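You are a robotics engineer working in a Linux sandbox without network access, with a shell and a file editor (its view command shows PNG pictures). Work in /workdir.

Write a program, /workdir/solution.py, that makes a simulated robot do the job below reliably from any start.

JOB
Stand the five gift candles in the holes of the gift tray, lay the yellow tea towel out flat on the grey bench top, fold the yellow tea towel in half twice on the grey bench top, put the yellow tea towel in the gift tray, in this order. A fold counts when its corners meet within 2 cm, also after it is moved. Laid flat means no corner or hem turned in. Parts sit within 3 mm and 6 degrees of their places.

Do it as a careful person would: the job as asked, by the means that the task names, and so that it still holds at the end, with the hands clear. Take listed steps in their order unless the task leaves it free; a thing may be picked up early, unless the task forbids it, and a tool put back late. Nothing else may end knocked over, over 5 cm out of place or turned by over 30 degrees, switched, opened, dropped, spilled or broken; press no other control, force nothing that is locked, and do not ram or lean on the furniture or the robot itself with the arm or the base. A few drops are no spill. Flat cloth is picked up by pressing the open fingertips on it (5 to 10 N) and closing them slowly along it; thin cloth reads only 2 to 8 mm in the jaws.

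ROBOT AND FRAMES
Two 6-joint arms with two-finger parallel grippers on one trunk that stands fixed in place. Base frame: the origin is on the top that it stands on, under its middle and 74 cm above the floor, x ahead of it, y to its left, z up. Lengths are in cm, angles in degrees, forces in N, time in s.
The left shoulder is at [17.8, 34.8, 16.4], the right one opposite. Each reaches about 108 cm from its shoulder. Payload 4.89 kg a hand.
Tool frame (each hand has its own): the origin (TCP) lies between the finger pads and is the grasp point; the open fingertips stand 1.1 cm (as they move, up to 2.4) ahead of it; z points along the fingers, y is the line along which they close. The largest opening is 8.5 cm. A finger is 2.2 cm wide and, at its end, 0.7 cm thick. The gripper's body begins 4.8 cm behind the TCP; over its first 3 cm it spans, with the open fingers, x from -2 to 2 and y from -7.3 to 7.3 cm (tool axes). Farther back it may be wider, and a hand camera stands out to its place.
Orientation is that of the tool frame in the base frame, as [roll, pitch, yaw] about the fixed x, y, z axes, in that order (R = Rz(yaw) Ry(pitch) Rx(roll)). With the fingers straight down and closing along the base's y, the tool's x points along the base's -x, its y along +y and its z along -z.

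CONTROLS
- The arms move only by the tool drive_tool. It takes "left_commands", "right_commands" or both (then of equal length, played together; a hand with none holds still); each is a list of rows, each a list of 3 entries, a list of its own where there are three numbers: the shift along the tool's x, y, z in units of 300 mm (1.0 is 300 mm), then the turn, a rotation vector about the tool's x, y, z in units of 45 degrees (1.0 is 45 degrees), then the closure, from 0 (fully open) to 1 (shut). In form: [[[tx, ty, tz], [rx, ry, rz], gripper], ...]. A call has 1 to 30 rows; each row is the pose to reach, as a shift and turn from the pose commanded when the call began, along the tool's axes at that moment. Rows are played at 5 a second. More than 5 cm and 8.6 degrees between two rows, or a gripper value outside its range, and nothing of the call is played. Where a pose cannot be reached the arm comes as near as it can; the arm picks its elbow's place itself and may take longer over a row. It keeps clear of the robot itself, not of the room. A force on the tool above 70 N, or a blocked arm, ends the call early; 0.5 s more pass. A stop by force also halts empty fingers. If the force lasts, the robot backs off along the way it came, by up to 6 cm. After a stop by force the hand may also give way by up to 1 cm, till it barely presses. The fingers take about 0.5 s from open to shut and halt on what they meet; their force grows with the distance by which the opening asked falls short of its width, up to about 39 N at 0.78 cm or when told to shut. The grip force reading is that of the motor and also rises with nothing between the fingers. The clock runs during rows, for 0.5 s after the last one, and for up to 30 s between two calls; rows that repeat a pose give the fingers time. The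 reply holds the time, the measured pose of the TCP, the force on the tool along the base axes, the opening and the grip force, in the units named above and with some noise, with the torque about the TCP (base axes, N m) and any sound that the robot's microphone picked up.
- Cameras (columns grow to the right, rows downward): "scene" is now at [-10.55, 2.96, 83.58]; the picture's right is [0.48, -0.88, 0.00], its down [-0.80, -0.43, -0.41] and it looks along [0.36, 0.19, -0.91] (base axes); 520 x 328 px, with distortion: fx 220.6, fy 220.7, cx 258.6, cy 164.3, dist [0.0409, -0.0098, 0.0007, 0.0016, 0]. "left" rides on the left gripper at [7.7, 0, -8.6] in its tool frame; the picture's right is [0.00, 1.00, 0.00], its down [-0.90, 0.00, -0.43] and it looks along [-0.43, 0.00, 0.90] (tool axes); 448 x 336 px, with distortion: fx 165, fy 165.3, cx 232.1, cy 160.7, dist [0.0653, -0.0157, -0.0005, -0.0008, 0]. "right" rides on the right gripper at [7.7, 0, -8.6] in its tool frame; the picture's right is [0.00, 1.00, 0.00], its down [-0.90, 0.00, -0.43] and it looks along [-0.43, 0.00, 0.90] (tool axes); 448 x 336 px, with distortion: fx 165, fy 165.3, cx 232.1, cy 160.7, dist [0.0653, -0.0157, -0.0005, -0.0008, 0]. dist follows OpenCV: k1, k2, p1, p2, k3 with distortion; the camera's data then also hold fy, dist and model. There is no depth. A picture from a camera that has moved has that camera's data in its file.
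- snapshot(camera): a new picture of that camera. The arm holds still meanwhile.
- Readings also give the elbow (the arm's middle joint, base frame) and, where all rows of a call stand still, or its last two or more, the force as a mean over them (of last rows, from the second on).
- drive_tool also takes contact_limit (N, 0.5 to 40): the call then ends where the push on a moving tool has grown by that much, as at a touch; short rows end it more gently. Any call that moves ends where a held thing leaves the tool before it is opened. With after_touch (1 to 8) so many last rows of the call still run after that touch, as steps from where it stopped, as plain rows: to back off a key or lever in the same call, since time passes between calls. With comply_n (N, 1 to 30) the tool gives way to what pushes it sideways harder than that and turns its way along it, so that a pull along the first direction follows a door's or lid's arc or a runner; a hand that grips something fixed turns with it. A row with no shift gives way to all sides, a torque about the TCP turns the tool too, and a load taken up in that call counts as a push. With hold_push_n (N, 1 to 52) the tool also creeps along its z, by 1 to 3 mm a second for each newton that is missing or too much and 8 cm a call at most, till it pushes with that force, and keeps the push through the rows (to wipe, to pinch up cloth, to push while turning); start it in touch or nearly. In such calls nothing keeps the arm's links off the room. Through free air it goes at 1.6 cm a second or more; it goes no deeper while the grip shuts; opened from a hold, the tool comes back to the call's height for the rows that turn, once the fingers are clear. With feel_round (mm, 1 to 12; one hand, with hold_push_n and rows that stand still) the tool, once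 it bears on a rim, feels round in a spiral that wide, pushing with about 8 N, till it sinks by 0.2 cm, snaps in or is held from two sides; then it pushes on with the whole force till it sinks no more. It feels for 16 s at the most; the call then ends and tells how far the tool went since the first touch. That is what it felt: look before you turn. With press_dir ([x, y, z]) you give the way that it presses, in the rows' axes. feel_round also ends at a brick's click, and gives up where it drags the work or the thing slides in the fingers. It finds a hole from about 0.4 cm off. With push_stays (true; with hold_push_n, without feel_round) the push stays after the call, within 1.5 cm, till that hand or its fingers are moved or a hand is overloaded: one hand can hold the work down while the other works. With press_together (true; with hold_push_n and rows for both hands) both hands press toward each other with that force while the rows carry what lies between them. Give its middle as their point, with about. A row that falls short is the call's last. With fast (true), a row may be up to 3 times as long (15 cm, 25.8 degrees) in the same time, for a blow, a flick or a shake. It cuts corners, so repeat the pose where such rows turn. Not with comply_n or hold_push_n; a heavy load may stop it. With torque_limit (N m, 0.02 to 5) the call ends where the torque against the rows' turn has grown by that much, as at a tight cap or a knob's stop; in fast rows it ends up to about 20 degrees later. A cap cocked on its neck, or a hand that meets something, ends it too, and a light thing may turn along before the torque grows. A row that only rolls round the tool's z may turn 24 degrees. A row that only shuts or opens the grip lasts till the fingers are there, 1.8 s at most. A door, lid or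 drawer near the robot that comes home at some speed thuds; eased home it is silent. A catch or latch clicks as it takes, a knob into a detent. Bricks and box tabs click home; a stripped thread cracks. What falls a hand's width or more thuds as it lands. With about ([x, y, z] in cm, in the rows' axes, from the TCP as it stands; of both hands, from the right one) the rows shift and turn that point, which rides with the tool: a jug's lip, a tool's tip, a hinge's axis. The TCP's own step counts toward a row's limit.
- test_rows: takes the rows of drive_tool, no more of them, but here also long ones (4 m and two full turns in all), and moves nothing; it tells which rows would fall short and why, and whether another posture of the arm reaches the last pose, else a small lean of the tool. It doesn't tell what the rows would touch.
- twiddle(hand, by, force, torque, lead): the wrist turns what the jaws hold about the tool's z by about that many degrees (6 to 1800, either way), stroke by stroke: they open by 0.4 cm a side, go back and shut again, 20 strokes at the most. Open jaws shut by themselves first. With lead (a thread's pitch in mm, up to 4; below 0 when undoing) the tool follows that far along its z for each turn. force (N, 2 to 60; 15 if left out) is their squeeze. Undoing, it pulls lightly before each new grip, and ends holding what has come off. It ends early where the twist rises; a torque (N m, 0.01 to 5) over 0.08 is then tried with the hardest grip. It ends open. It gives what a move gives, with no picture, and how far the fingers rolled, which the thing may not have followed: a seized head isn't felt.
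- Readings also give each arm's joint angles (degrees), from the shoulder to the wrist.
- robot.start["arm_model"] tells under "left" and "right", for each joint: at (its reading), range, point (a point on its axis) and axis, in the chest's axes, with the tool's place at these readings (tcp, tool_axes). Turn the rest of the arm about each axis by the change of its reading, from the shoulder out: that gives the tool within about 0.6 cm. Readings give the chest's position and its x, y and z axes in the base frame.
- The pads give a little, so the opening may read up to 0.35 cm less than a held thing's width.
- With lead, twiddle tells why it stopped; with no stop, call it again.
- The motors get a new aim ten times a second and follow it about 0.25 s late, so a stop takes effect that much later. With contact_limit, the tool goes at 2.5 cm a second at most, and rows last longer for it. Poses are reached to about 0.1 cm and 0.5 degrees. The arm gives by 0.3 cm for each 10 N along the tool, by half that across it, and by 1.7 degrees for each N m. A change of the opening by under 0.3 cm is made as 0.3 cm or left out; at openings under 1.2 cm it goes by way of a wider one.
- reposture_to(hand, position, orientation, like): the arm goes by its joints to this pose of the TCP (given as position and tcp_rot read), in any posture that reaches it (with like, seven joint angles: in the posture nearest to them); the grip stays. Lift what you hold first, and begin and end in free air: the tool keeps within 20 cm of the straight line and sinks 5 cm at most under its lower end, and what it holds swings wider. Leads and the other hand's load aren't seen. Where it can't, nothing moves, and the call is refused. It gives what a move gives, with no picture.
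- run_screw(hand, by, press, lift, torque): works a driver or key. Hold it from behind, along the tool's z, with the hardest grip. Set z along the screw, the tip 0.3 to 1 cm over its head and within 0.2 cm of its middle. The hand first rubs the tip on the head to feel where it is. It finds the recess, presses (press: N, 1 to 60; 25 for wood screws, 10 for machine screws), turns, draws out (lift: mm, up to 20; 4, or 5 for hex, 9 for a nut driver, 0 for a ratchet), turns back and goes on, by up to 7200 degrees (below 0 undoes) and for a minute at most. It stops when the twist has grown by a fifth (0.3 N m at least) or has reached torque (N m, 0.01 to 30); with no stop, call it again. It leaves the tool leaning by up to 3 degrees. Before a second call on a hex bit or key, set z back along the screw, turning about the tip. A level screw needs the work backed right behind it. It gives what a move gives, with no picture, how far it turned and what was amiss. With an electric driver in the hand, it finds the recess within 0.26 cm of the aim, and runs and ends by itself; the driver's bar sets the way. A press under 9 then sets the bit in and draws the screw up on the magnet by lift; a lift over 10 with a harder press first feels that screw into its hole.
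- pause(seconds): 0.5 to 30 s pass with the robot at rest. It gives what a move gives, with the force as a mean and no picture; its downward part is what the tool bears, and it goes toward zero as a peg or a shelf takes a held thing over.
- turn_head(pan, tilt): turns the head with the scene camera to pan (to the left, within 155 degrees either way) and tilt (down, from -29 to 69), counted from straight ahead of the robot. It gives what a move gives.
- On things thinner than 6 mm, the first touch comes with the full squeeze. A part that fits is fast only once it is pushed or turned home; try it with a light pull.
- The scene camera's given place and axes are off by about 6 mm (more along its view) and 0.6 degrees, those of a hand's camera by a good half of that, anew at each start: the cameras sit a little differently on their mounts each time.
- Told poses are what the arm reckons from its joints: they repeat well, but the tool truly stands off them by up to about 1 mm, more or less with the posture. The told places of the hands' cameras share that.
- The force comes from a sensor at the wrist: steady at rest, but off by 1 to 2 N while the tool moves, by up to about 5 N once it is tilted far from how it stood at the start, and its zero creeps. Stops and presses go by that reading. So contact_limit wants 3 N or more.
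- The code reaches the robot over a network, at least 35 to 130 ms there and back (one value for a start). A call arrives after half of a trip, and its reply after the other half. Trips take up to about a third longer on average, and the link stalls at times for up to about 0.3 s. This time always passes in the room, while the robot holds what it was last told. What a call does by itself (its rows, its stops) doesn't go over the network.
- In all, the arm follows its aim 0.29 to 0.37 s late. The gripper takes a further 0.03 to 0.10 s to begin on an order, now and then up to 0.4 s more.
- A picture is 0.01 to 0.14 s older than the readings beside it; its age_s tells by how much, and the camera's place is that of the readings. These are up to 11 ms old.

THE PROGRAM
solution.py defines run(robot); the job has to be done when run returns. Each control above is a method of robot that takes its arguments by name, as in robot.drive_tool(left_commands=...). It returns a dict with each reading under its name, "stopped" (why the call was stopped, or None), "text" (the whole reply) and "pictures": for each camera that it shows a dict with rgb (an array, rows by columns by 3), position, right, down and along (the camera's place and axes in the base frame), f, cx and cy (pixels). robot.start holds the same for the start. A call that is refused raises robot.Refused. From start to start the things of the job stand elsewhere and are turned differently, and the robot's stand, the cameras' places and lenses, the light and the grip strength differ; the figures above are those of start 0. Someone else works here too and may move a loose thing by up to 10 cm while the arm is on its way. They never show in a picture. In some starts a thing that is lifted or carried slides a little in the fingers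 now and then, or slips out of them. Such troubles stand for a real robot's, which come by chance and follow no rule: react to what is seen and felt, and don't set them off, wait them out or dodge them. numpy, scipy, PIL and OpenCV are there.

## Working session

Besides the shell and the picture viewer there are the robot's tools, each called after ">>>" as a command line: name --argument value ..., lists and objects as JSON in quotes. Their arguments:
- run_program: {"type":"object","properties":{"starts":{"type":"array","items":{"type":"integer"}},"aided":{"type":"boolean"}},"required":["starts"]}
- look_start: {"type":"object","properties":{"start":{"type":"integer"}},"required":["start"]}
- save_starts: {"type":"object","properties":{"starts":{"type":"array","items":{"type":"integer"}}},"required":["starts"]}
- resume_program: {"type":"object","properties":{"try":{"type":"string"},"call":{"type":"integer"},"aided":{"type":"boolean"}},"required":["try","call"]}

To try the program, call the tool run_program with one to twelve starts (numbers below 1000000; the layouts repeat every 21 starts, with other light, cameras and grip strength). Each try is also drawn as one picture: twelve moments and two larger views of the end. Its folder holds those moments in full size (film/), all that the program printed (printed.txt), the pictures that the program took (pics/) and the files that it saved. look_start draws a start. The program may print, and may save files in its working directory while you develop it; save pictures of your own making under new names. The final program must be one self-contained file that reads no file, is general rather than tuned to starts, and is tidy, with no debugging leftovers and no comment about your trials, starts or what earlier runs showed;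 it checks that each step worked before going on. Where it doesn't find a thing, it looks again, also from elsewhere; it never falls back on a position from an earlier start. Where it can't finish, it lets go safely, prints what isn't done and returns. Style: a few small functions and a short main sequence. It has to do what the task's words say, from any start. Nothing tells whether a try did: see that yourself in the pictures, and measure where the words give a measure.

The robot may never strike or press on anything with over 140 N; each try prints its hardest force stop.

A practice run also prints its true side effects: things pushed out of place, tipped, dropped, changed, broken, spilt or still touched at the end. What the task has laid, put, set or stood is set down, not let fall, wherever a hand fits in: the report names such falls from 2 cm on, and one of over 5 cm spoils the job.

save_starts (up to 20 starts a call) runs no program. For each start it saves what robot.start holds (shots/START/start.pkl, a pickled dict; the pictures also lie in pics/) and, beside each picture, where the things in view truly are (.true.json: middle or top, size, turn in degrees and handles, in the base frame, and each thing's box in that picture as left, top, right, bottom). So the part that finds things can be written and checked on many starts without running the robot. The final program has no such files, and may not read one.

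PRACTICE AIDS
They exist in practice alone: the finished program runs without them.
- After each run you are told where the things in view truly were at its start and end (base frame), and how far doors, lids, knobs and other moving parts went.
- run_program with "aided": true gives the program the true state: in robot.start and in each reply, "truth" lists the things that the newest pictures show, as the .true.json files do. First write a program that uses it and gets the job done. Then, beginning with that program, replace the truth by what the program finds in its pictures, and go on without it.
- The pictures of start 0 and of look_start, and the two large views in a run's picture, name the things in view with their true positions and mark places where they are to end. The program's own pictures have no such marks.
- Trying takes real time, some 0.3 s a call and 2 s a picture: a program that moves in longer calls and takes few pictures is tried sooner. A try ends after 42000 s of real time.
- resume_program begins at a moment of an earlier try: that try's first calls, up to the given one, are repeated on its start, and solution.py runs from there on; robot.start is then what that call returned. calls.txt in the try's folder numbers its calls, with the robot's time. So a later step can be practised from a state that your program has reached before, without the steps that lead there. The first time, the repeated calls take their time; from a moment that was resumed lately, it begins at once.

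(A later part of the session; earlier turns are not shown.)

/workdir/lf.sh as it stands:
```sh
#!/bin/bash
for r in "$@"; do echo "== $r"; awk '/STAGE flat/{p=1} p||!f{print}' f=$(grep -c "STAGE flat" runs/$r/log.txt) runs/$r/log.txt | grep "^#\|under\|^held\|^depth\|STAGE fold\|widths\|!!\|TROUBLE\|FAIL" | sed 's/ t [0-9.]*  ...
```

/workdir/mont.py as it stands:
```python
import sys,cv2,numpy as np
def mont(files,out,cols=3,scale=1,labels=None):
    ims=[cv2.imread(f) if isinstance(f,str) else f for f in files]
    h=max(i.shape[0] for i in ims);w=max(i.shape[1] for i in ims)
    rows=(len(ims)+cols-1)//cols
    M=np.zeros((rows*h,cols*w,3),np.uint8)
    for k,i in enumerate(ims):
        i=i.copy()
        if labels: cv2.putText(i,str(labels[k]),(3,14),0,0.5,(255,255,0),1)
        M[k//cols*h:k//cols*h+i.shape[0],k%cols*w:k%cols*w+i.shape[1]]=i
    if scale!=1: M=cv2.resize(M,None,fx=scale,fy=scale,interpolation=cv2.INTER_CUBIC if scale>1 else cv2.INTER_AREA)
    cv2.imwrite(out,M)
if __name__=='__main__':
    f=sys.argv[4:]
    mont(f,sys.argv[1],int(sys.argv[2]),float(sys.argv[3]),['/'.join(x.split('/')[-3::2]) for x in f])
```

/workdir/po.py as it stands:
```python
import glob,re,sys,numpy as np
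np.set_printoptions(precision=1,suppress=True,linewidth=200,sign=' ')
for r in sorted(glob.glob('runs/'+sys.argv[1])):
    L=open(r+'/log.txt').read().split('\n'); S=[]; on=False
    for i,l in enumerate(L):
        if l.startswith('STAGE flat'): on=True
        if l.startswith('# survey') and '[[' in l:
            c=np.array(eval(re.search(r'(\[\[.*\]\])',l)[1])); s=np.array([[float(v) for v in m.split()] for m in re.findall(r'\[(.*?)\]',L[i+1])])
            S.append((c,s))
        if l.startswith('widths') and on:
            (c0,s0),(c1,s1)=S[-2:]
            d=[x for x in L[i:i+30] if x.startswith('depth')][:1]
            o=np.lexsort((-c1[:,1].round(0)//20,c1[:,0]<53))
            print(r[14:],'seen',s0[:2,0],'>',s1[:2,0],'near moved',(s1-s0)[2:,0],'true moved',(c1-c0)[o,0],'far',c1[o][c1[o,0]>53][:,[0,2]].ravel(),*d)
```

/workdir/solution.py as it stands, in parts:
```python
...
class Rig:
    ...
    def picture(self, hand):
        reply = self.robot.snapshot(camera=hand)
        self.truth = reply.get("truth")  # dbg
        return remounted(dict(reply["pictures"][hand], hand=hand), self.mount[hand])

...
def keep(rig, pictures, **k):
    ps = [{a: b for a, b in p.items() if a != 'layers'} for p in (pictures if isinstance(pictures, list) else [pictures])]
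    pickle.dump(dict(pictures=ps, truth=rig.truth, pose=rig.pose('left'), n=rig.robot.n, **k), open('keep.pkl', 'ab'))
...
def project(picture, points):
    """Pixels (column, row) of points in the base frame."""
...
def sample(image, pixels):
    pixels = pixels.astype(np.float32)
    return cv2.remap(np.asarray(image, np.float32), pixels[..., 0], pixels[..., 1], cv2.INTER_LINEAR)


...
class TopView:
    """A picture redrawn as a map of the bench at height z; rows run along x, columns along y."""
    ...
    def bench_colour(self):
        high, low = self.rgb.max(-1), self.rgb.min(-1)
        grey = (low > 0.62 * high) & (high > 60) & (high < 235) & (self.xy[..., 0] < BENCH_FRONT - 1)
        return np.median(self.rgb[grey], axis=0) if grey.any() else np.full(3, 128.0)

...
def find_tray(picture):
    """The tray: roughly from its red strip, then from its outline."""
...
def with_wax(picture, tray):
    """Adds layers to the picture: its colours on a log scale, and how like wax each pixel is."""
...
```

```bash
cd /workdir && sed -n 70,114p runs/058_start141/log.txt | cut -c1-150 | sed 's/ t=[0-9.]*//' | grep -v "^   ! "; cat > fl.py <<'EOF'
import sys,glob,pickle,numpy as np,importlib.util
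sp=importlib.util.spec_from_file_location('s','solution.py'); s=importlib.util.module_from_spec(sp); sp.loader.exec_module(s)
s.log=lambda *a:None
def load(r):
    out=[]; f=open(r+'/keep.pkl','rb')
    try:
        while 1: out.append(pickle.load(f))
    except Exception: return out
EOF
python3 - <<'EOF'
from fl import *
import cv2
K=load('runs/058_start141'); print([k['n'] for k in K][:14])
k=[k for k in K if k['n']==206][0]
tray=s.find_tray(k['pictures'][0]); rows=[]
for p in k['pictures']:
    w=s.with_wax(p,tray); c=s.project(p,tray.holes[2][None])[0].astype(int)
    im=np.hstack([p['rgb'],np.repeat(w['layers'][...,3:]*255,3,2)]).astype(np.uint8)
    x0,y0=np.clip(c[0]-100,0,248),np.clip(c[1]-80,0,176)
    rows.append(np.vstack([im[y0:y0+160,x0:x0+200],im[y0:y0+160,448+x0:448+x0+200]]))
    print(s.TopView(p).bench_colour(),[s.sample(p['rgb'],s.project(p,(h+[0,0,3.7])[None,None]+[0.8,0,0])).ravel().round() for h in tray.holes[[1,4]]])
cv2.imwrite('v/a.png',cv2.resize(np.hstack(rows)[...,::-1],None,fx=2,fy=2,interpolation=cv2.INTER_CUBIC))
EOF
```

```text
  scores [0.78 0.5  0.43 0.4 ]
   . 70 left [59.45 38.99 15.02 25.   -0.13 -0.3 ] F [-0.3, -0.6, 0.6] w 8.52 0.1
   . 72 left [59.24 54.91 15.03 24.9   0.09  0.2 ] F [0.5, -0.5, 0.0] w 8.52 0.0
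   . 74 left [70.4  46.93 14.95 24.9   0.09  0.2 ] F [-0.5, -0.8, 0.5] w 8.52 0.1
  inspect 75 [ 0.35 -0.47  0.14] 0:0 s0.50 [ 0.18 -0.26 -0.36] 0:0 s0.52
  hold (0, 1.1) [52.79 47.14  3.  ] [52.79 47.14  5.6  -0.   -0.   36.  ]
   . 76 left [52.8  47.18 12.72  0.1   0.2  35.8 ] F [0.2, 0.5, 0.3] w 6.24 0.1
  still there 0.76
   . 78 left [52.85 47.2   5.59  0.1   0.2  35.8 ] F [-0.1, 0.3, 0.9] w 6.24 0.1
   . 79 left [52.71 47.12  5.58 -0.12 -0.34 36.3 ] F [0.2, 0.0, 0.4] w 3.76 28.4
   . 80 left [52.8  47.16 12.61  0.26 -0.18 35.8 ] F [-0.4, 0.5, -0.7] w 3.76 28.2
  goal [41.24 26.37  3.1 ] [-0. -0. 60.]
   . 81 left [41.32 26.35 12.23 -0.21  0.24 60.2 ] F [-0.2, 0.3, -0.5] w 3.72 28.3
  held 82 [ 0.08  0.04 -0.93] 0:0 s0.00
   . 83 left [41.23 26.4   7.88  0.04 -0.14 60.2 ] F [-0.2, -0.2, -0.3] w 3.72 28.2
   . 84 left [41.3  26.37  6.58 -0.01 -0.22 60.2 ] F [-0.3, 0.5, 0.8] w 3.72 28.2
  above 0.88 [-0.3, 0.5, 0.8]
   . 85 left [41.3  26.37  6.58 -0.05 -0.09 59.7 ] F [-0.3, -2.1, 5.9] w 3.72 28.3
  felt 0.88
   . 86 left [41.21 25.76  6.56 -0.41 -0.11 59.7 ] F [4.7, 0.2, 4.7] w 3.72 29.0
   !! the left tool went since the first touch: [-0.1, -0.6, 0.01]
  felt 0.86
   . 87 left [48.92 20.13 32.66 25.6   0.08  0.38] F [0.0, -1.0, -0.4] w 3.72 29.0
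  contrast 0.53
  goal [41.38 26.11  3.1 ] [-0. -0. 60.]
   . 89 left [41.52 26.05 12.25 -0.02  0.36 59.7 ] F [-0.6, 0.7, -0.5] w 3.72 28.8
  held 90 [ 0.18 -0.01 -1.15] 0:1 s0.00
   . 91 left [41.43 26.12  8.46 -0.35  0.2  60.2 ] F [-0.2, -0.1, 1.0] w 3.72 28.4
  above 2.76 [-0.2, -0.1, 1.0]
   . 92 left [48.98 19.82 32.93 25.2  -0.19 -0.22] F [-0.3, -0.4, 0.0] w 3.72 28.4
  contrast 0.44
  goal [35.34 13.64  3.1 ] [ -0.  -0. -24.]
   . 94 left [ 35.43  13.71  12.16  -0.04  -0.09 -23.7 ] F [0.5, 0.1, 0.2] w 3.72 28.9
  held 95 [ 0.16 -0.06 -1.06] 0:2 s0.00
   . 96 left [ 35.23  13.61   7.91   0.05  -0.13 -24.2 ] F [-0.2, 0.5, -0.6] w 3.72 28.3
   . 97 left [ 35.3   13.61   6.81   0.05  -0.13 -24.2 ] F [-0.3, 0.7, 0.4] w 3.72 29.1
  above 1.11 [-0.3, 0.7, 0.4]
   . 98 left [ 35.33  13.6    6.8    0.23  -0.21 -24.2 ] F [-0.7, 1.1, 5.5] w 3.72 29.1
  felt 1.1
   . 99 left [ 35.92  13.75   6.76   0.1   -0.26 -24.2 ] F [-1.4, 2.3, 4.5] w 3.72 28.7
   !! the left tool went since the first touch: [0.59, 0.15, -0.04]
  felt 1.06
[44, 50, 69, 75, 111, 117, 136, 142, 171, 177, 206, 212, 241, 247]
[163.84375 156.53223 135.29688] [array([255., 255., 255.], dtype=float32), array([254., 255., 254.], dtype=float32)]
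[152.55957 148.3125  130.2539 ] [array([134., 122., 112.], dtype=float32), array([255., 254., 255.], dtype=float32)]
[152.39258 146.73828 127.87891] [array([254., 254., 253.], dtype=float32), array([252., 253., 253.], dtype=float32)]
```

View /workdir/v/a.png

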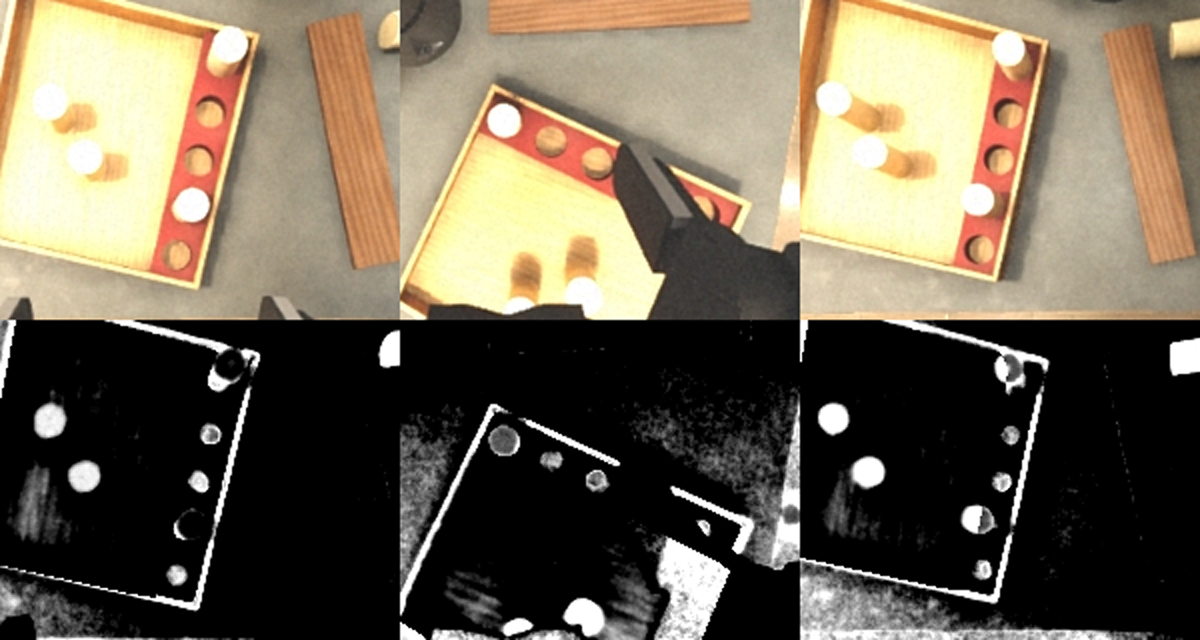

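```bash
cd /workdir && for r in runs/058* runs/044*; do grep -h "  held \|above\|felt" $r/log.txt | awk -v r=${r#runs/} '/held/{if(s)print r,s; s=$0; sub(/ *held [0-9]* /,"",s); sub(/ s0.00/,"",s)} /above|felt/{s=s" "$1" "$2} END{print r,s}' ; done | grep -v 058_start141 | awk '{for(i=1;i<=NF;i++) if($i=="above" && $(i+1)>0.55) print}' | cut -c1-120; echo; grep -B7 "TROUBLE a pose" runs/058_start138/log.txt | grep -v "^   ! " | cut -c1-260 | sed -n '1,8p;$p' ; grep "  hold" runs/058_start138/log.txt; grep -B4 "TROUBLE a pose" runs/058_start140/log.txt | cut -c1-300
```

```text
058_start127 [ 0.17  0.   -0.18] 0:1 above 1.88 felt 1.88 felt 0.19
058_start127 [ 0.26  0.03 -0.13] 0:0 above 1.87 felt 1.87 felt 0.2
058_start127 [ 0.11 -0.02 -0.14] 0:0 above 1.79 felt 1.79 felt 0.14
058_start127 [-0.14  0.08  0.01] 0:0 above 1.66 felt 0.59
058_start130 [ 0.16 -0.02 -0.14] 0:0 above 1.81 felt 1.81 felt 0.12
058_start130 [ 0.08 -0.01  0.21] 0:1 above 1.38 felt -0.2
058_start130 [ 0.09 -0.03 -0.24] 0:1 above 1.75 felt 0.22
058_start130 [ 0.09 -0.02  0.11] 0:0 above 1.47 felt 1.31 felt -0.12
058_start133 [ 0.18 -0.04 -0.  ] 0:1 above 1.67 felt 0.21
058_start133 [ 0.1  -0.02 -0.33] 0:0 above 1.91 felt 1.46 felt 0.31
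058_start133 [ 0.23  0.05 -0.21] 0:0 above 1.75 felt 0.27
058_start135 [ 0.24 -0.03 -0.2 ] 0:4 above 1.58 felt 1.58 felt 0.04
058_start135 [ 0.04 -0.02 -0.15] 0:0 above 1.57 felt 1.59 felt 0.01
058_start136 [ 0.02  0.   -0.14] 0:0 above 1.7 felt 0.09
058_start136 [ 0.23 -0.03 -0.06] 0:1 above 1.58 felt 1.56 felt 0.02
058_start137 [-0.01  0.   -0.18] 0:0 above 1.79 felt 1.76 felt 0.19
058_start137 [ 0.04 -0.08 -0.46] 0:0 above 0.94 felt 0.94 felt 0.93
058_start137 [ 0.21 -0.08 -1.07] 0:4 above 2.71
058_start137 [ 0.25  0.03 -1.12] 0:4 above 1.18 felt 1.17 felt 1.08
058_start137 [0.1  0.01 0.02] 0:0 above 1.66 felt 0.98 felt 0.04
058_start137 [-0.06 -0.04 -0.18] 0:0 above 1.75 felt 0.21
058_start138 [ 0.25  0.02 -0.28] 0:1 above 0.73
058_start138 [ 0.18  0.01 -0.2 ] 0:0 above 1.86 felt 1.86 felt 0.18
058_start138 [-0.15 -0.01 -0.06] 0:0 above 1.47 felt 1.03 felt -0.09
058_start140 [-0.53  0.05 -0.89] 0:2 above 2.64
058_start140 [-0.55  0.06 -0.82] 0:2 above 2.66
058_start140 [-0.53  0.02 -0.87] 0:1 above 1.03 felt 1.03 felt 0.95
058_start144 [ 0.11 -0.01 -0.01] 0:0 above 1.71 felt 1.72 felt 0.06
058_start146 [ 0.1   0.02 -0.33] 0:1 above 1.96 felt 0.34
044_start105 [-0.01  0.05 -0.33] 0:0 above 1.88 felt 1.21 felt 0.32
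044_start107 [0.07 0.   0.06] 0:0 above 1.51 felt -0.05
044_start107 [-0.   -0.05  0.07] 0:0 above 1.48 felt -0.13
044_start107 [ 0.05 -0.02 -0.15] 0:0 above 1.65 felt 0.08
044_start107 [ 0.05  0.01 -0.01] 0:1 above 1.61 felt 1.17 felt -0.09
044_start108 [ 0.18  0.05 -0.09] 0:0 above 1.64 felt 0.08
044_start108 [-0.14  0.01 -0.2 ] 0:1 above 1.75 felt 1.21 felt 0.18
044_start110 [ 0.12 -0.01 -0.22] 0:0 above 1.77 felt 0.2
044_start110 [ 0.28 -0.01 -0.11] 0:4 above 1.52 felt 1.52 felt -0.02
044_start113 [ 0.07 -0.01 -0.15] 0:1 above 1.62 felt 0.89 felt 0.03
044_start113 [ 0.08 -0.    0.01] 0:4 above 1.42 felt 0.09
044_start115 [ 0.08  0.06 -0.23] 0:2 above 1.72 felt 0.98 felt 0.21
044_start115 [ 0.14  0.05 -0.18] 0:0 above 1.85 felt 1.84 felt 0.18
044_start115 [ 0.12  0.04 -0.05] 0:1 above 1.56 felt 1.11 felt -0.05
044_start115 [-0.28  0.01 -0.16] 0:1 above 1.91 felt 1.44 felt 0.33
044_start118 [ 0.04  0.04 -0.09] 0:0 above 1.54 felt 0.77
044_start120 [ 0.1  -0.07 -0.26] 0:1 above 1.77 felt 0.2
044_start120 [ 0.07 -0.01 -0.33] 0:0 above 1.92 felt 0.33
044_start120 [ 0.09 -0.02 -0.11] 0:1 above 1.74 felt 1.69 felt 0.09
044_start121 [0.05 0.03 0.06] 0:0 above 1.61 felt 1.31 felt -0.06
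044_start121 [ 0.11  0.03 -0.04] 0:1 above 1.71 felt 1.68 felt 0.06
044_start121 [ 0.1   0.06 -0.27] 0:0 above 1.76 felt 0.21
044_start121 [ 0.02 -0.03 -0.06] 0:1 above 1.64 felt 1.25 felt 0.08
044_start123 [ 0.08  0.06 -0.12] 0:0 above 1.84 felt 1.83 felt 0.18
044_start123 [ 0.1   0.06 -0.05] 0:0 above 1.76 felt 1.75 felt 0.13
044_start124 [ 0.23  0.08 -0.24] 0:0 above 1.82 felt 1.81 felt 0.2

   . 118 t=269.6 left [34.98 47.51 14.91 25.    0.03  0.28] F [0.0, 0.5, 0.6] w 8.53 0.1
  inspect 119 [0.13 0.41 1.13] 90:22 s0.77 [ 0.09 -0.05  0.05] 19:22 s0.68
  hold (53, 1.5) [17.39 47.15  3.09] [17.75 47.13  5.75 34.17 -1.69 -2.83]
   . 120 t=274.3 left [19.78 47.16 12.53 34.26 -1.58 -2.94] F [1.3, -0.3, 2.0] w 6.24 0.1
  still there 0.94
   . 122 t=277.4 left [18.39 47.15  7.89 34.26 -1.58 -2.94] F [0.3, -0.1, 2.0] w 6.24 0.0
   !! left hand out of reach, approached as far as the arm can: row 11 (row 11: the arm would meet the robot's body; short by 0.4 cm and 0.0 degrees)
TROUBLE a pose is out of reach
TROUBLE a pose is out of reach
  hold (0, 1.1) [48.56 44.71  3.62] [48.56 44.71  6.22 -0.   -0.   24.  ]
  hold (15, 1.1) [41.74 44.71  3.56] [42.1  44.87  6.11 13.7   6.1  24.  ]
  hold (0, 1.1) [34.93 44.67  3.63] [34.93 44.67  6.23 -0.   -0.   36.  ]
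  hold (53, 1.5) [17.39 47.15  3.09] [17.75 47.13  5.75 34.17 -1.69 -2.83]
  hold (53, 1.5) [27.68 36.83  1.93] [ 27.79  34.43   3.13   1.66 -36.96  92.62]
  hold (-53, 1.5) [17.39 47.14  3.13] [ 17.67  47.12   5.8   32.37  -1.92 176.62]
  hold (53, 1.5) [17.4  47.13  3.11] [17.74 47.11  5.77 33.61 -1.76 -2.99]
  hold (-53, 1.5) [17.39 47.16  3.1 ] [ 17.71  47.14   5.77  33.25  -2.23 176.17]
  hold (53, 1.5) [17.39 47.14  3.11] [17.72 47.12  5.78 33.42 -1.73 -2.97]
  hold (-53, 1.5) [17.4  47.13  3.1 ] [ 17.73  47.11   5.77  33.48  -1.33 177.73]
  hold (70, 0) [17.4  47.15  3.12] [18.47 47.62  4.06 46.8  20.47 12.78]
  hold (45, 1.5) [28.83  9.55  2.54] [  30.45   11.53    3.6    28.52   34.81 -129.36]
   !! margin left -1.3 [  47.67  -12.19   11.41  -20.31  -35.17 -236.03]
   . 215 t=527.5 left [  47.4    -7.53   12.56  -14.68  -25.26 -207.91] F [-0.9, 2.6, -0.9] w 6.13 0.1
   . 216 t=530.3 left [  47.49  -12.2    11.3   -20.46  -35.65 -235.45] F [-1.5, 3.4, -0.7] w 5.24 0.1
   !! left hand out of reach, approached as far as the arm can: row 10 (row 10: joint 6 at its end (1 is at the shoulder); short by 0.2 cm and 6.0 degrees)
TROUBLE a pose is out of reach
--
   !! margin left -1.7 [  47.85  -12.52   11.36  -18.85  -32.66 -236.5 ]
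   . 226 t=561.5 left [  47.71   -8.86   12.35  -10.12  -17.42 -213.93] F [-0.9, 2.2, -0.5] w 5.91 0.0
   . 227 t=564.5 left [  47.83  -12.46   11.41  -20.21  -36.02 -235.27] F [-1.3, 3.5, -1.0] w 5.01 0.0
   !! left hand out of reach, approached as far as the arm can: row 11 (row 11: joint 6 at its end (1 is at the shoulder); short by 0.1 cm and 4.0 degrees)
TROUBLE a pose is out of reach
```

```bash
cd /workdir && ./lf.sh 058_start138 | grep -v "^slip\|^under\|^depth" | cut -c1-120 | sed -n '2,40p'
```

```text
survey 601 55.4,1.4,0.1 | 54.7,-33.0,0.1 | 5.0,-31.5,0.1 | 5.7,2.2,0.1 ^0.8
survey 609 56.3,1.8,0.1 | 57.3,-32.8,0.0 | 7.6,-33.6,0.1 | 6.8,0.8,0.1 ^0.7
low 612 56.3,1.8,0.5 | 57.1,-32.8,0.9 | 7.6,-33.6,0.1 | 6.8,0.8,0.1 ^1.1
shut 615 55.9,1.6,1.7 | 56.4,-32.4,2.0 | 7.6,-33.6,0.1 | 6.8,0.8,0.1 ^2.0
widths [0.2,0.2]
carry 618 41.2,1.6,44.1 | 41.2,-32.4,44.6 | 56.5,-33.4,0.1 | 57.3,0.9,-0.8 ^44.6
carry 622 38.7,0.7,44.2 | 38.7,-33.3,44.7 | 51.5,-33.8,0.1 | 50.9,0.6,0.2 ^44.7
carry 627 41.4,0.0,10.4 | 42.2,-33.8,10.9 | 51.5,-33.8,0.1 | 50.8,0.5,0.3 ^10.9
carry 631 49.9,0.2,1.7 | 50.9,-33.6,2.1 | 51.9,-33.8,0.1 | 51.0,0.7,0.3 ^2.1
survey 640 50.1,0.3,0.3 | 51.2,-33.7,0.3 | 51.9,-33.8,0.1 | 51.0,0.7,0.1 ^1.6
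STAGE fold 640 [0.7 1. ] 1.6 [39.1,-17.1,0.2]
survey 649 54.1,-23.7,0.3 | 19.7,-25.0,0.3 | 19.7,-25.8,0.1 | 54.5,-24.7,0.1 ^1.6
survey 657 57.4,-23.4,0.3 | 23.0,-25.3,0.3 | 23.0,-26.1,0.1 | 57.6,-24.4,0.1 ^1.5
low 660 57.1,-23.4,1.4 | 23.0,-25.3,0.3 | 23.0,-26.1,0.1 | 57.4,-24.4,1.3 ^1.5
shut 663 56.9,-23.0,2.3 | 23.0,-25.2,0.3 | 23.0,-26.1,0.1 | 57.0,-24.1,2.3 ^2.3
widths [0.16,0.24]
carry 666 43.5,-23.1,30.2 | 53.7,-25.1,0.1 | 53.4,-27.1,0.1 | 43.6,-24.1,30.2 ^30.2
carry 670 41.0,-26.8,30.3 | 52.1,-27.7,0.1 | 52.0,-29.7,0.1 | 41.1,-27.8,30.3 ^30.3
carry 674 42.9,-29.7,11.4 | 52.5,-27.9,0.1 | 52.7,-29.9,0.1 | 42.9,-30.7,11.4 ^11.4
carry 678 52.6,-30.3,2.4 | 54.3,-28.3,0.1 | 54.6,-30.3,0.1 | 52.6,-31.3,2.3 ^4.2
survey 687 52.2,-30.5,0.6 | 54.3,-28.3,0.1 | 54.6,-30.3,0.1 | 52.9,-31.4,0.4 ^3.4
STAGE fold 687 [1.2 2.  2.  2.5 3.1 3.4] 3.4 [44.3,-19.1,0.6]
survey 690 52.2,-30.5,0.6 | 54.3,-28.3,0.1 | 54.6,-30.3,0.1 | 52.9,-31.4,0.4 ^3.4
survey 698 55.2,-25.7,0.6 | 57.4,-23.9,-0.4 | 57.3,-25.9,-0.6 | 55.8,-26.9,0.4 ^3.1
low 701 55.2,-25.7,0.7 | 57.3,-23.9,1.2 | 57.3,-25.9,1.4 | 55.7,-26.9,0.7 ^3.1
shut 704 55.1,-25.7,1.6 | 56.8,-23.5,2.2 | 57.0,-25.6,2.4 | 55.5,-26.7,1.6 ^3.3
widths [0.36,0.2]
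carry 707 43.4,11.0,8.6 | 36.4,-3.8,24.9 | 35.0,-5.3,25.1 | 33.5,-5.3,23.6 ^25.4
carry 710 34.5,27.1,3.4 | 25.9,11.0,3.7 | 24.0,11.0,3.9 | 22.7,12.0,2.4 ^4.2
STAGE fold 719 [1.6 2.5 3.3] 4.2 [35.7,18.9,1.2]
```

```bash
cd /workdir && awk '/STAGE fold 640/{p=1} p' runs/058_start138/log.txt | grep "^under\|^misfit\|area" | cut -c1-120; cat pn.py; ls runs/058_start138/pics | tail -32 | tr '\n' ' '; for r in runs/058*; do echo -n "${r:14} "; grep "^under" $r/log.txt | sed 's/under//; s/  */ /g' | tr '\n' '|'; echo; done | cut -c1-200
```

```text
misfit [0.14 0.03 0.35 1.15] [0.35 0.45 0.2  0.15] 0.38
  area 868 [53.5  0.2] [ 54.34 -24.69] [17.98 -1.34] [ 19.69 -25.74]
  area 866 [56.44  0.47] [ 57.86 -24.48] [20.94 -1.66] [ 23.03 -26.08]
under [55.4  -4.76] [ 53.  -26.8]
under [52.8  -8.36] [ 52.2 -29.6]
under [51.6  -8.59] [ 52.6 -30. ]
  area 447 [51.87 -6.7 ] [ 54.6  -31.23] [34.65 -7.53] [ 36.78 -32.84]
misfit [0.09 0.75 0.03 0.75] [0.84 1.11 0.58 0.48] 0.59
  area 449 [51.87 -6.71] [ 54.7  -31.28] [34.69 -7.54] [ 36.73 -32.85]
  area 448 [57.36 -2.5 ] [ 57.66 -27.11] [39.91 -1.54] [ 39.69 -26.73]
"""pn.py cols scale run:call run:call ...  -> v/a.png, the program's pictures by call number."""
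import sys,glob
from mont import mont
fs=[];ls=[]
for a in sys.argv[3:]:
    r,ns=a.split(':'); r=glob.glob('runs/'+r)[0]
    F=dict(zip([int(l.split()[0]) for l in open(r+'/calls.txt') if 'snapshot' in l][::-1],sorted((f for f in glob.glob(r+'/pics/*.png') if '/000_' not in f),key=lambda f:int(f.split('/')[-1].split('_')[0]))[::-1]))
    for n in ns.split(','):
        if int(n) in F: fs.append(F[int(n)]); ls.append(r.split('start')[1]+':'+n)
        else: print('no',n)
mont(fs,'v/a.png',int(sys.argv[1]),float(sys.argv[2]),ls)
746_right.json 746_right.png 749_right.json 749_right.png 758_right.json 758_right.png 761_right.json 761_right.png 764_right.json 764_right.png 767_right.json 767_right.png 770_right.json 770_right.png 772_right.json 772_right.png 774_right.json 774_right.png 776_right.json 776_right.png 779_left.json 779_left.png 782_left.json 782_left.png 792_left.json 792_left.png 794_left.json 794_left.png 796_left.json 796_left.png 798_left.json 798_left.png 127  [52.2 0.8] [ 50.4 -33.6]| [51.4 0.8] [ 50.4 -33.4]| [52.6 -1.6] [ 52.2 -26.2]| [52.4 -1.6] [ 52. -26.2]|
130  [51. 1.] [ 50.8 -33.8]| [50.2 0.8] [ 50.8 -33.6]| [52.2 -1.6] [ 51. -26.4]| [51.8 -1.6] [ 50.8 -26.4]|
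133  [57.44 1. ] [ 53.2 -33.18]| [49.21 0.6 ] [ 50.2 -33.4]| [48.8 0.21] [ 50. -33.2]| [52. -0.4] [ 51.6 -25. ]| [51.8 -0.4] [ 51.6 -24.8]|
135  [54.2 0. ] [ 51.38 -34.2 ]| [52. 0.2] [ 50.78 -34. ]| [53.2 -1. ] [ 52.2 -25.6]| [52.8 -1. ] [ 52.2 -25.4]|
136  [50.6 1.4] [ 50.6 -33. ]| [49.8 1.2] [ 50.4 -33. ]| [50.8 -0.2] [ 51.8 -24.8]| [50.6 -0.2] [ 51.6 -24.8]|
137  [57. 0.6] [ 56.4 -33.2]| [48.38 -0.6 ] [ 47.2 -34.78]| [47.98 -0.8 ] [ 47. -34.6]| [54. -2.19] [ 51.2 -25.6]| [53. -1.88] [ 51.2 -25.4]|
138  [57.2 1. ] [ 53.8 -33.6]| [51. 0.6] [ 51.6 -34. ]| [50.8 0.4] [ 51.4 -33.8]| [55.4 -4.76] [ 53. -26.8]| [52.8 -8.36] [ 52.2 -29.6]| [51.6 -8.59] [ 52.6 -30. ]|
140  [51.8 0.4] [ 51.2 -34. ]| [51.4 0.4] [ 51. -33.6]| [53.2 -1.4] [ 52.2 -25.8]| [53. -1.4] [ 52. -25.6]|
141 
143  [51.18 1. ] [ 49.6 -33.8]| [49.8 1.2] [ 49.4 -33.6]| [53.58 -1.4 ] [ 51.2 -26.2]| [52.4 -1.2] [ 51. -26.2]|
144  [51.2 1.4] [ 50.4 -33.2]| [50.6 1.4] [ 50.2 -33. ]| [52. -0.8] [ 51.4 -25.4]| [51.8 -0.8] [ 51.4 -25.2]|
146  [52.4 -0.2] [ 49.2 -34.6]| [52. -0.2] [ 49. -34.4]| [51.2 -0.82] [ 51.4 -25.4]| [51.2 -0.8] [ 51.2 -25.2]|
```

```bash
cd /workdir && python3 - <<'EOF'
import glob,cv2,numpy as np
r='runs/058_start138'
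fs=sorted((f for f in glob.glob(r+'/pics/*.png') if '/000_' not in f),key=lambda f:int(f.split('/')[-1].split('_')[0]))
ns=[int(l.split()[0]) for l in open(r+'/calls.txt') if 'snapshot' in l]
F=dict(zip(ns[::-1],fs[::-1]))
d=sorted(glob.glob(r+'/d*_survey.png'))
ims=[cv2.resize(cv2.imread(f),(320,320*320//350)) for f in d[-7:-3]]
top=np.hstack(ims)
bot=np.hstack([cv2.resize(cv2.imread(F[n])[40:300,60:400],(320,245)) for n in (663,667,668,675)])
cv2.imwrite('v/a.png',np.vstack([top,bot])); print(d[-7:-3],[F[n] for n in (663,667,668,675)])
EOF
```

```text
['runs/058_start138/d033_survey.png', 'runs/058_start138/d034_survey.png', 'runs/058_start138/d035_survey.png', 'runs/058_start138/d036_survey.png'] ['runs/058_start138/pics/722_right.png', 'runs/058_start138/pics/726_left.png', 'runs/058_start138/pics/727_right.png', 'runs/058_start138/pics/734_left.png']
```

View /workdir/v/a.png

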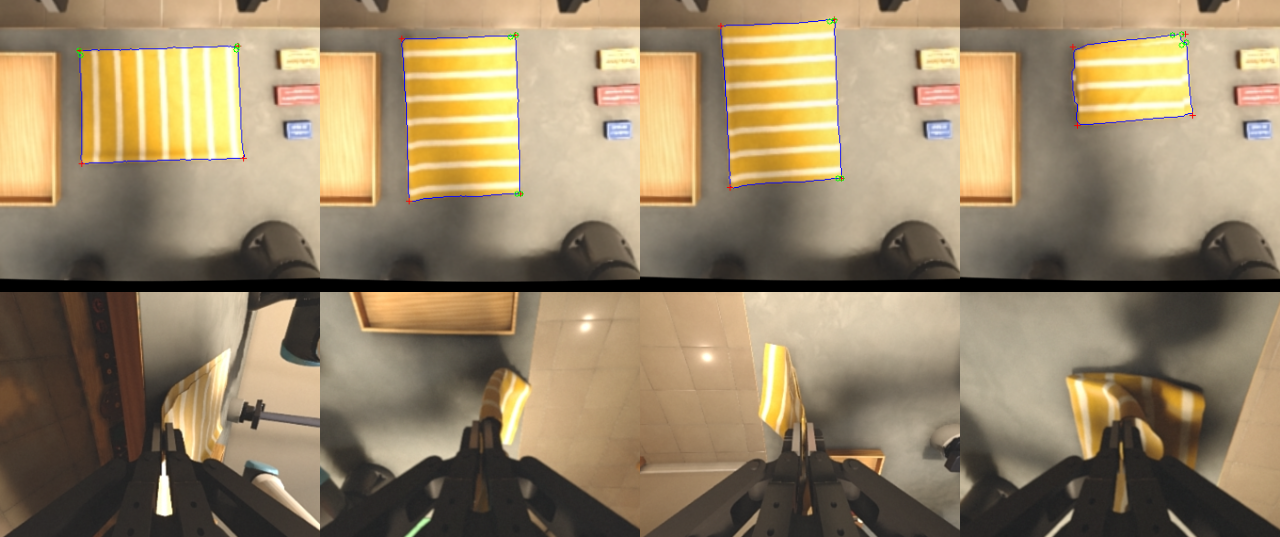

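```bash
cd /workdir && grep -E "^   \. (60[2-6]|65[0-4]) " runs/058_start138/log.txt | sed 's/ t=[0-9.]*//; s/  */ /g' | cut -c1-110; for r in runs/058*; do echo -n "${r:14} "; grep -E "left \[4[56]\.[0-9 ]+ 2[56]\.[0-9 ]+ 2[12]\.|right \[ 53\." $r/log.txt | tail -2 | sed 's/.*F//; s/ w .*//' | tr '\n' ' '; echo; done;  python3 po.py '058*' | cut -c1-100 | sed 's/near moved.*//' | awk '{printf "%s | ", $0} NR%3==0{print ""}' | sed 's/  */ /g; s/seen//g'
```

```text
 . 602 left [47.33 -1.68 11. -0.2 0.1 -0.7 ] F [0.0, 0.6, 1.3] w 5.52 0.1
 . 602 right [ 46.46 -29.88 11.06 0.1 -0. -0.8 ] F [0.8, 0.5, 0.3] w 5.52 0.1
 . 603 left [47.43 -1.59 3.65 0.5 -0.11 -0.7 ] F [0.2, -0.2, 1.4] w 5.52 0.0
 . 603 right [ 46.6 -29.86 3.6 0.1 -0. -0.8 ] F [0.0, 0.0, 1.6] w 5.52 0.0
 . 604 left [47.44 -1.6 2.68 0.5 -0.11 -0.7 ] F [0.3, -0.2, 1.3] w 5.52 0.0
 . 604 right [ 46.54 -29.85 2.34 0.2 -0. -0.8 ] F [0.0, -0.4, 0.3] w 5.52 0.1
 . 605 left [49.54 -1.82 2.15 0.6 -0.2 0.3 ] F [-1.7, 0.0, 5.9] w 5.55 1.3
 . 605 right [ 49.43 -30.1 2.11 0.1 0. 0.6 ] F [-2.8, 0.6, 8.4] w 5.6 1.7
 . 606 left [49.47 -1.78 7.95 0.4 0.1 0.6 ] F [0.3, -0.3, 0.5] w 6.52 0.1
 . 606 right [ 49.46 -30.1 7.81 0.1 0.1 0.6 ] F [0.2, 0.0, -0.4] w 6.6 0.0
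 . 650 left [45.65 -2.85 11.05 -0.1 -0. 1.3 ] F [0.4, 0.5, 1.1] w 5.55 0.1
 . 650 right [ 46.44 -21.77 11.04 -0.1 0.2 0.9 ] F [-0.1, 0.0, 0.7] w 5.55 0.0
 . 651 left [45.55 -2.74 3.57 0. -0.1 0.8 ] F [-0.3, -0.2, 1.3] w 5.55 0.0
 . 651 right [ 46.33 -21.62 3.58 -0.1 0.2 0.9 ] F [0.0, -0.3, 0.2] w 5.55 0.1
 . 652 left [45.52 -2.72 2.68 0. -0.1 0.8 ] F [0.2, -0.3, 1.7] w 5.55 0.0
 . 652 right [ 46.39 -21.61 2.14 -0.1 -0. 0.9 ] F [-1.0, -1.2, 4.3] w 5.55 0.3
 . 653 left [49.44 -2.52 2.12 0.01 0.5 -1.2 ] F [-2.1, -0.7, 8.0] w 5.6 1.7
 . 653 right [ 49.56 -21.36 2.16 -0.1 -0.3 -0.5 ] F [-2.2, 0.5, 8.4] w 5.45 0.8
 . 654 left [49.42 -2.49 7.87 -0.1 0. -1.2 ] F [-0.7, -0.6, 1.2] w 6.56 0.0
 . 654 right [ 49.6 -21.39 7.87 -0.01 -0.4 -1. ] F [0.2, 0.1, -0.2] w 6.56 0.1
127  [-0.9, 1.0, -0.9]  [-0.8, 1.1, 1.1] 
130  [0.8, -1.3, 0.2]  [-0.7, -0.5, 0.5] 
133  [0.8, 0.4, 0.2]  [0.1, -0.5, 0.3] 
135  [0.8, -0.6, -1.8]  [0.1, 0.4, 0.2] 
136  [-0.4, 0.0, 0.8]  [0.0, -0.9, -0.3] 
137  [1.1, 0.0, -1.2]  [-0.3, -0.2, 1.3] 
138  [0.7, -0.9, -0.2]  [0.5, -0.3, 1.4] 
140  [0.3, -0.5, -1.3]  [0.8, 0.4, -1.3] 
141  [0.2, 0.6, -0.2]  [0.2, -0.5, 0.4] 
143  [1.4, 0.4, -0.1]  [0.6, -0.7, -0.1] 
144  [0.1, 3.1, -0.2]  [-0.8, -1.3, 0.6] 
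146  [0.0, 0.0, -1.2]  [-0.7, -0.6, 0.1] 
127  [ 55.4 55. ] > [ 56.5 57.5] | 127  [ 53.8 53.6] > [ 56.7 57.8] | 127  [ 52.4 52.2] > [ 56.7 57.7] | 
130  [ 56. 55.6] > [ 57. 56.2] | 130  [ 53.8 53.4] > [ 57.4 57.7] | 130  [ 52.3 51.2] > [ 57.4 57.8] | 
133  [ 55.6 55.2] > [ 57.4 57.2] | 133  [ 53.3 53.9] > [ 57.6 57.6] | 133  [ 52.2 51.8] > [ 57.2 57.8] | 
135  [ 55.6 55. ] > [ 57.2 56.8] | 135  [ 54. 53.8] > [ 57.4 57.6] | 135  [ 52.9 52.2] > [ 57.6 58. ] | 
136  [ 54.8 54.8] > [ 57.2 56.8] | 136  [ 53.8 53.6] > [ 57.4 57.6] | 136  [ 51. 52.] > [ 57.6 57.4] | 
137  [ 55.4 55.6] > [ 56.3 57.2] | 137  [ 53.1 54.4] > [ 56.5 57.7] | 137  [ 53.5 51.9] > [ 56.9 57.9] | 
138  [ 55.4 54.6] > [ 56.4 56.6] | 138  [ 53.5 54.3] > [ 56.4 57.9] | 138  [ 51.9 54.7] > [ 57.4 57.7] | 
140  [ 55.7 54.7] > [ 57.4 57.2] | 140  [ 54. 54.] > [ 57.6 57.4] | 140  [ 53.3 52.1] > [ 57.4 57.6] | 
143  [ 55.6 55.1] > [ 57.2 57. ] | 143  [ 53.4 53.4] > [ 57.4 57.2] | 143  [ 52.7 51.3] > [ 57.4 57.6] | 
144  [ 55.4 55. ] > [ 56.8 57.4] | 144  [ 53.4 53.7] > [ 57.6 57.8] | 144  [ 52.5 51.9] > [ 57.4 57.8] | 
146  [ 55.2 55. ] > [ 57.4 57. ] | 146  [ 53.4 53.4] > [ 57.6 57.6] | 146  [ 51.2 51.7] > [ 57.6 57.6] | 
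```

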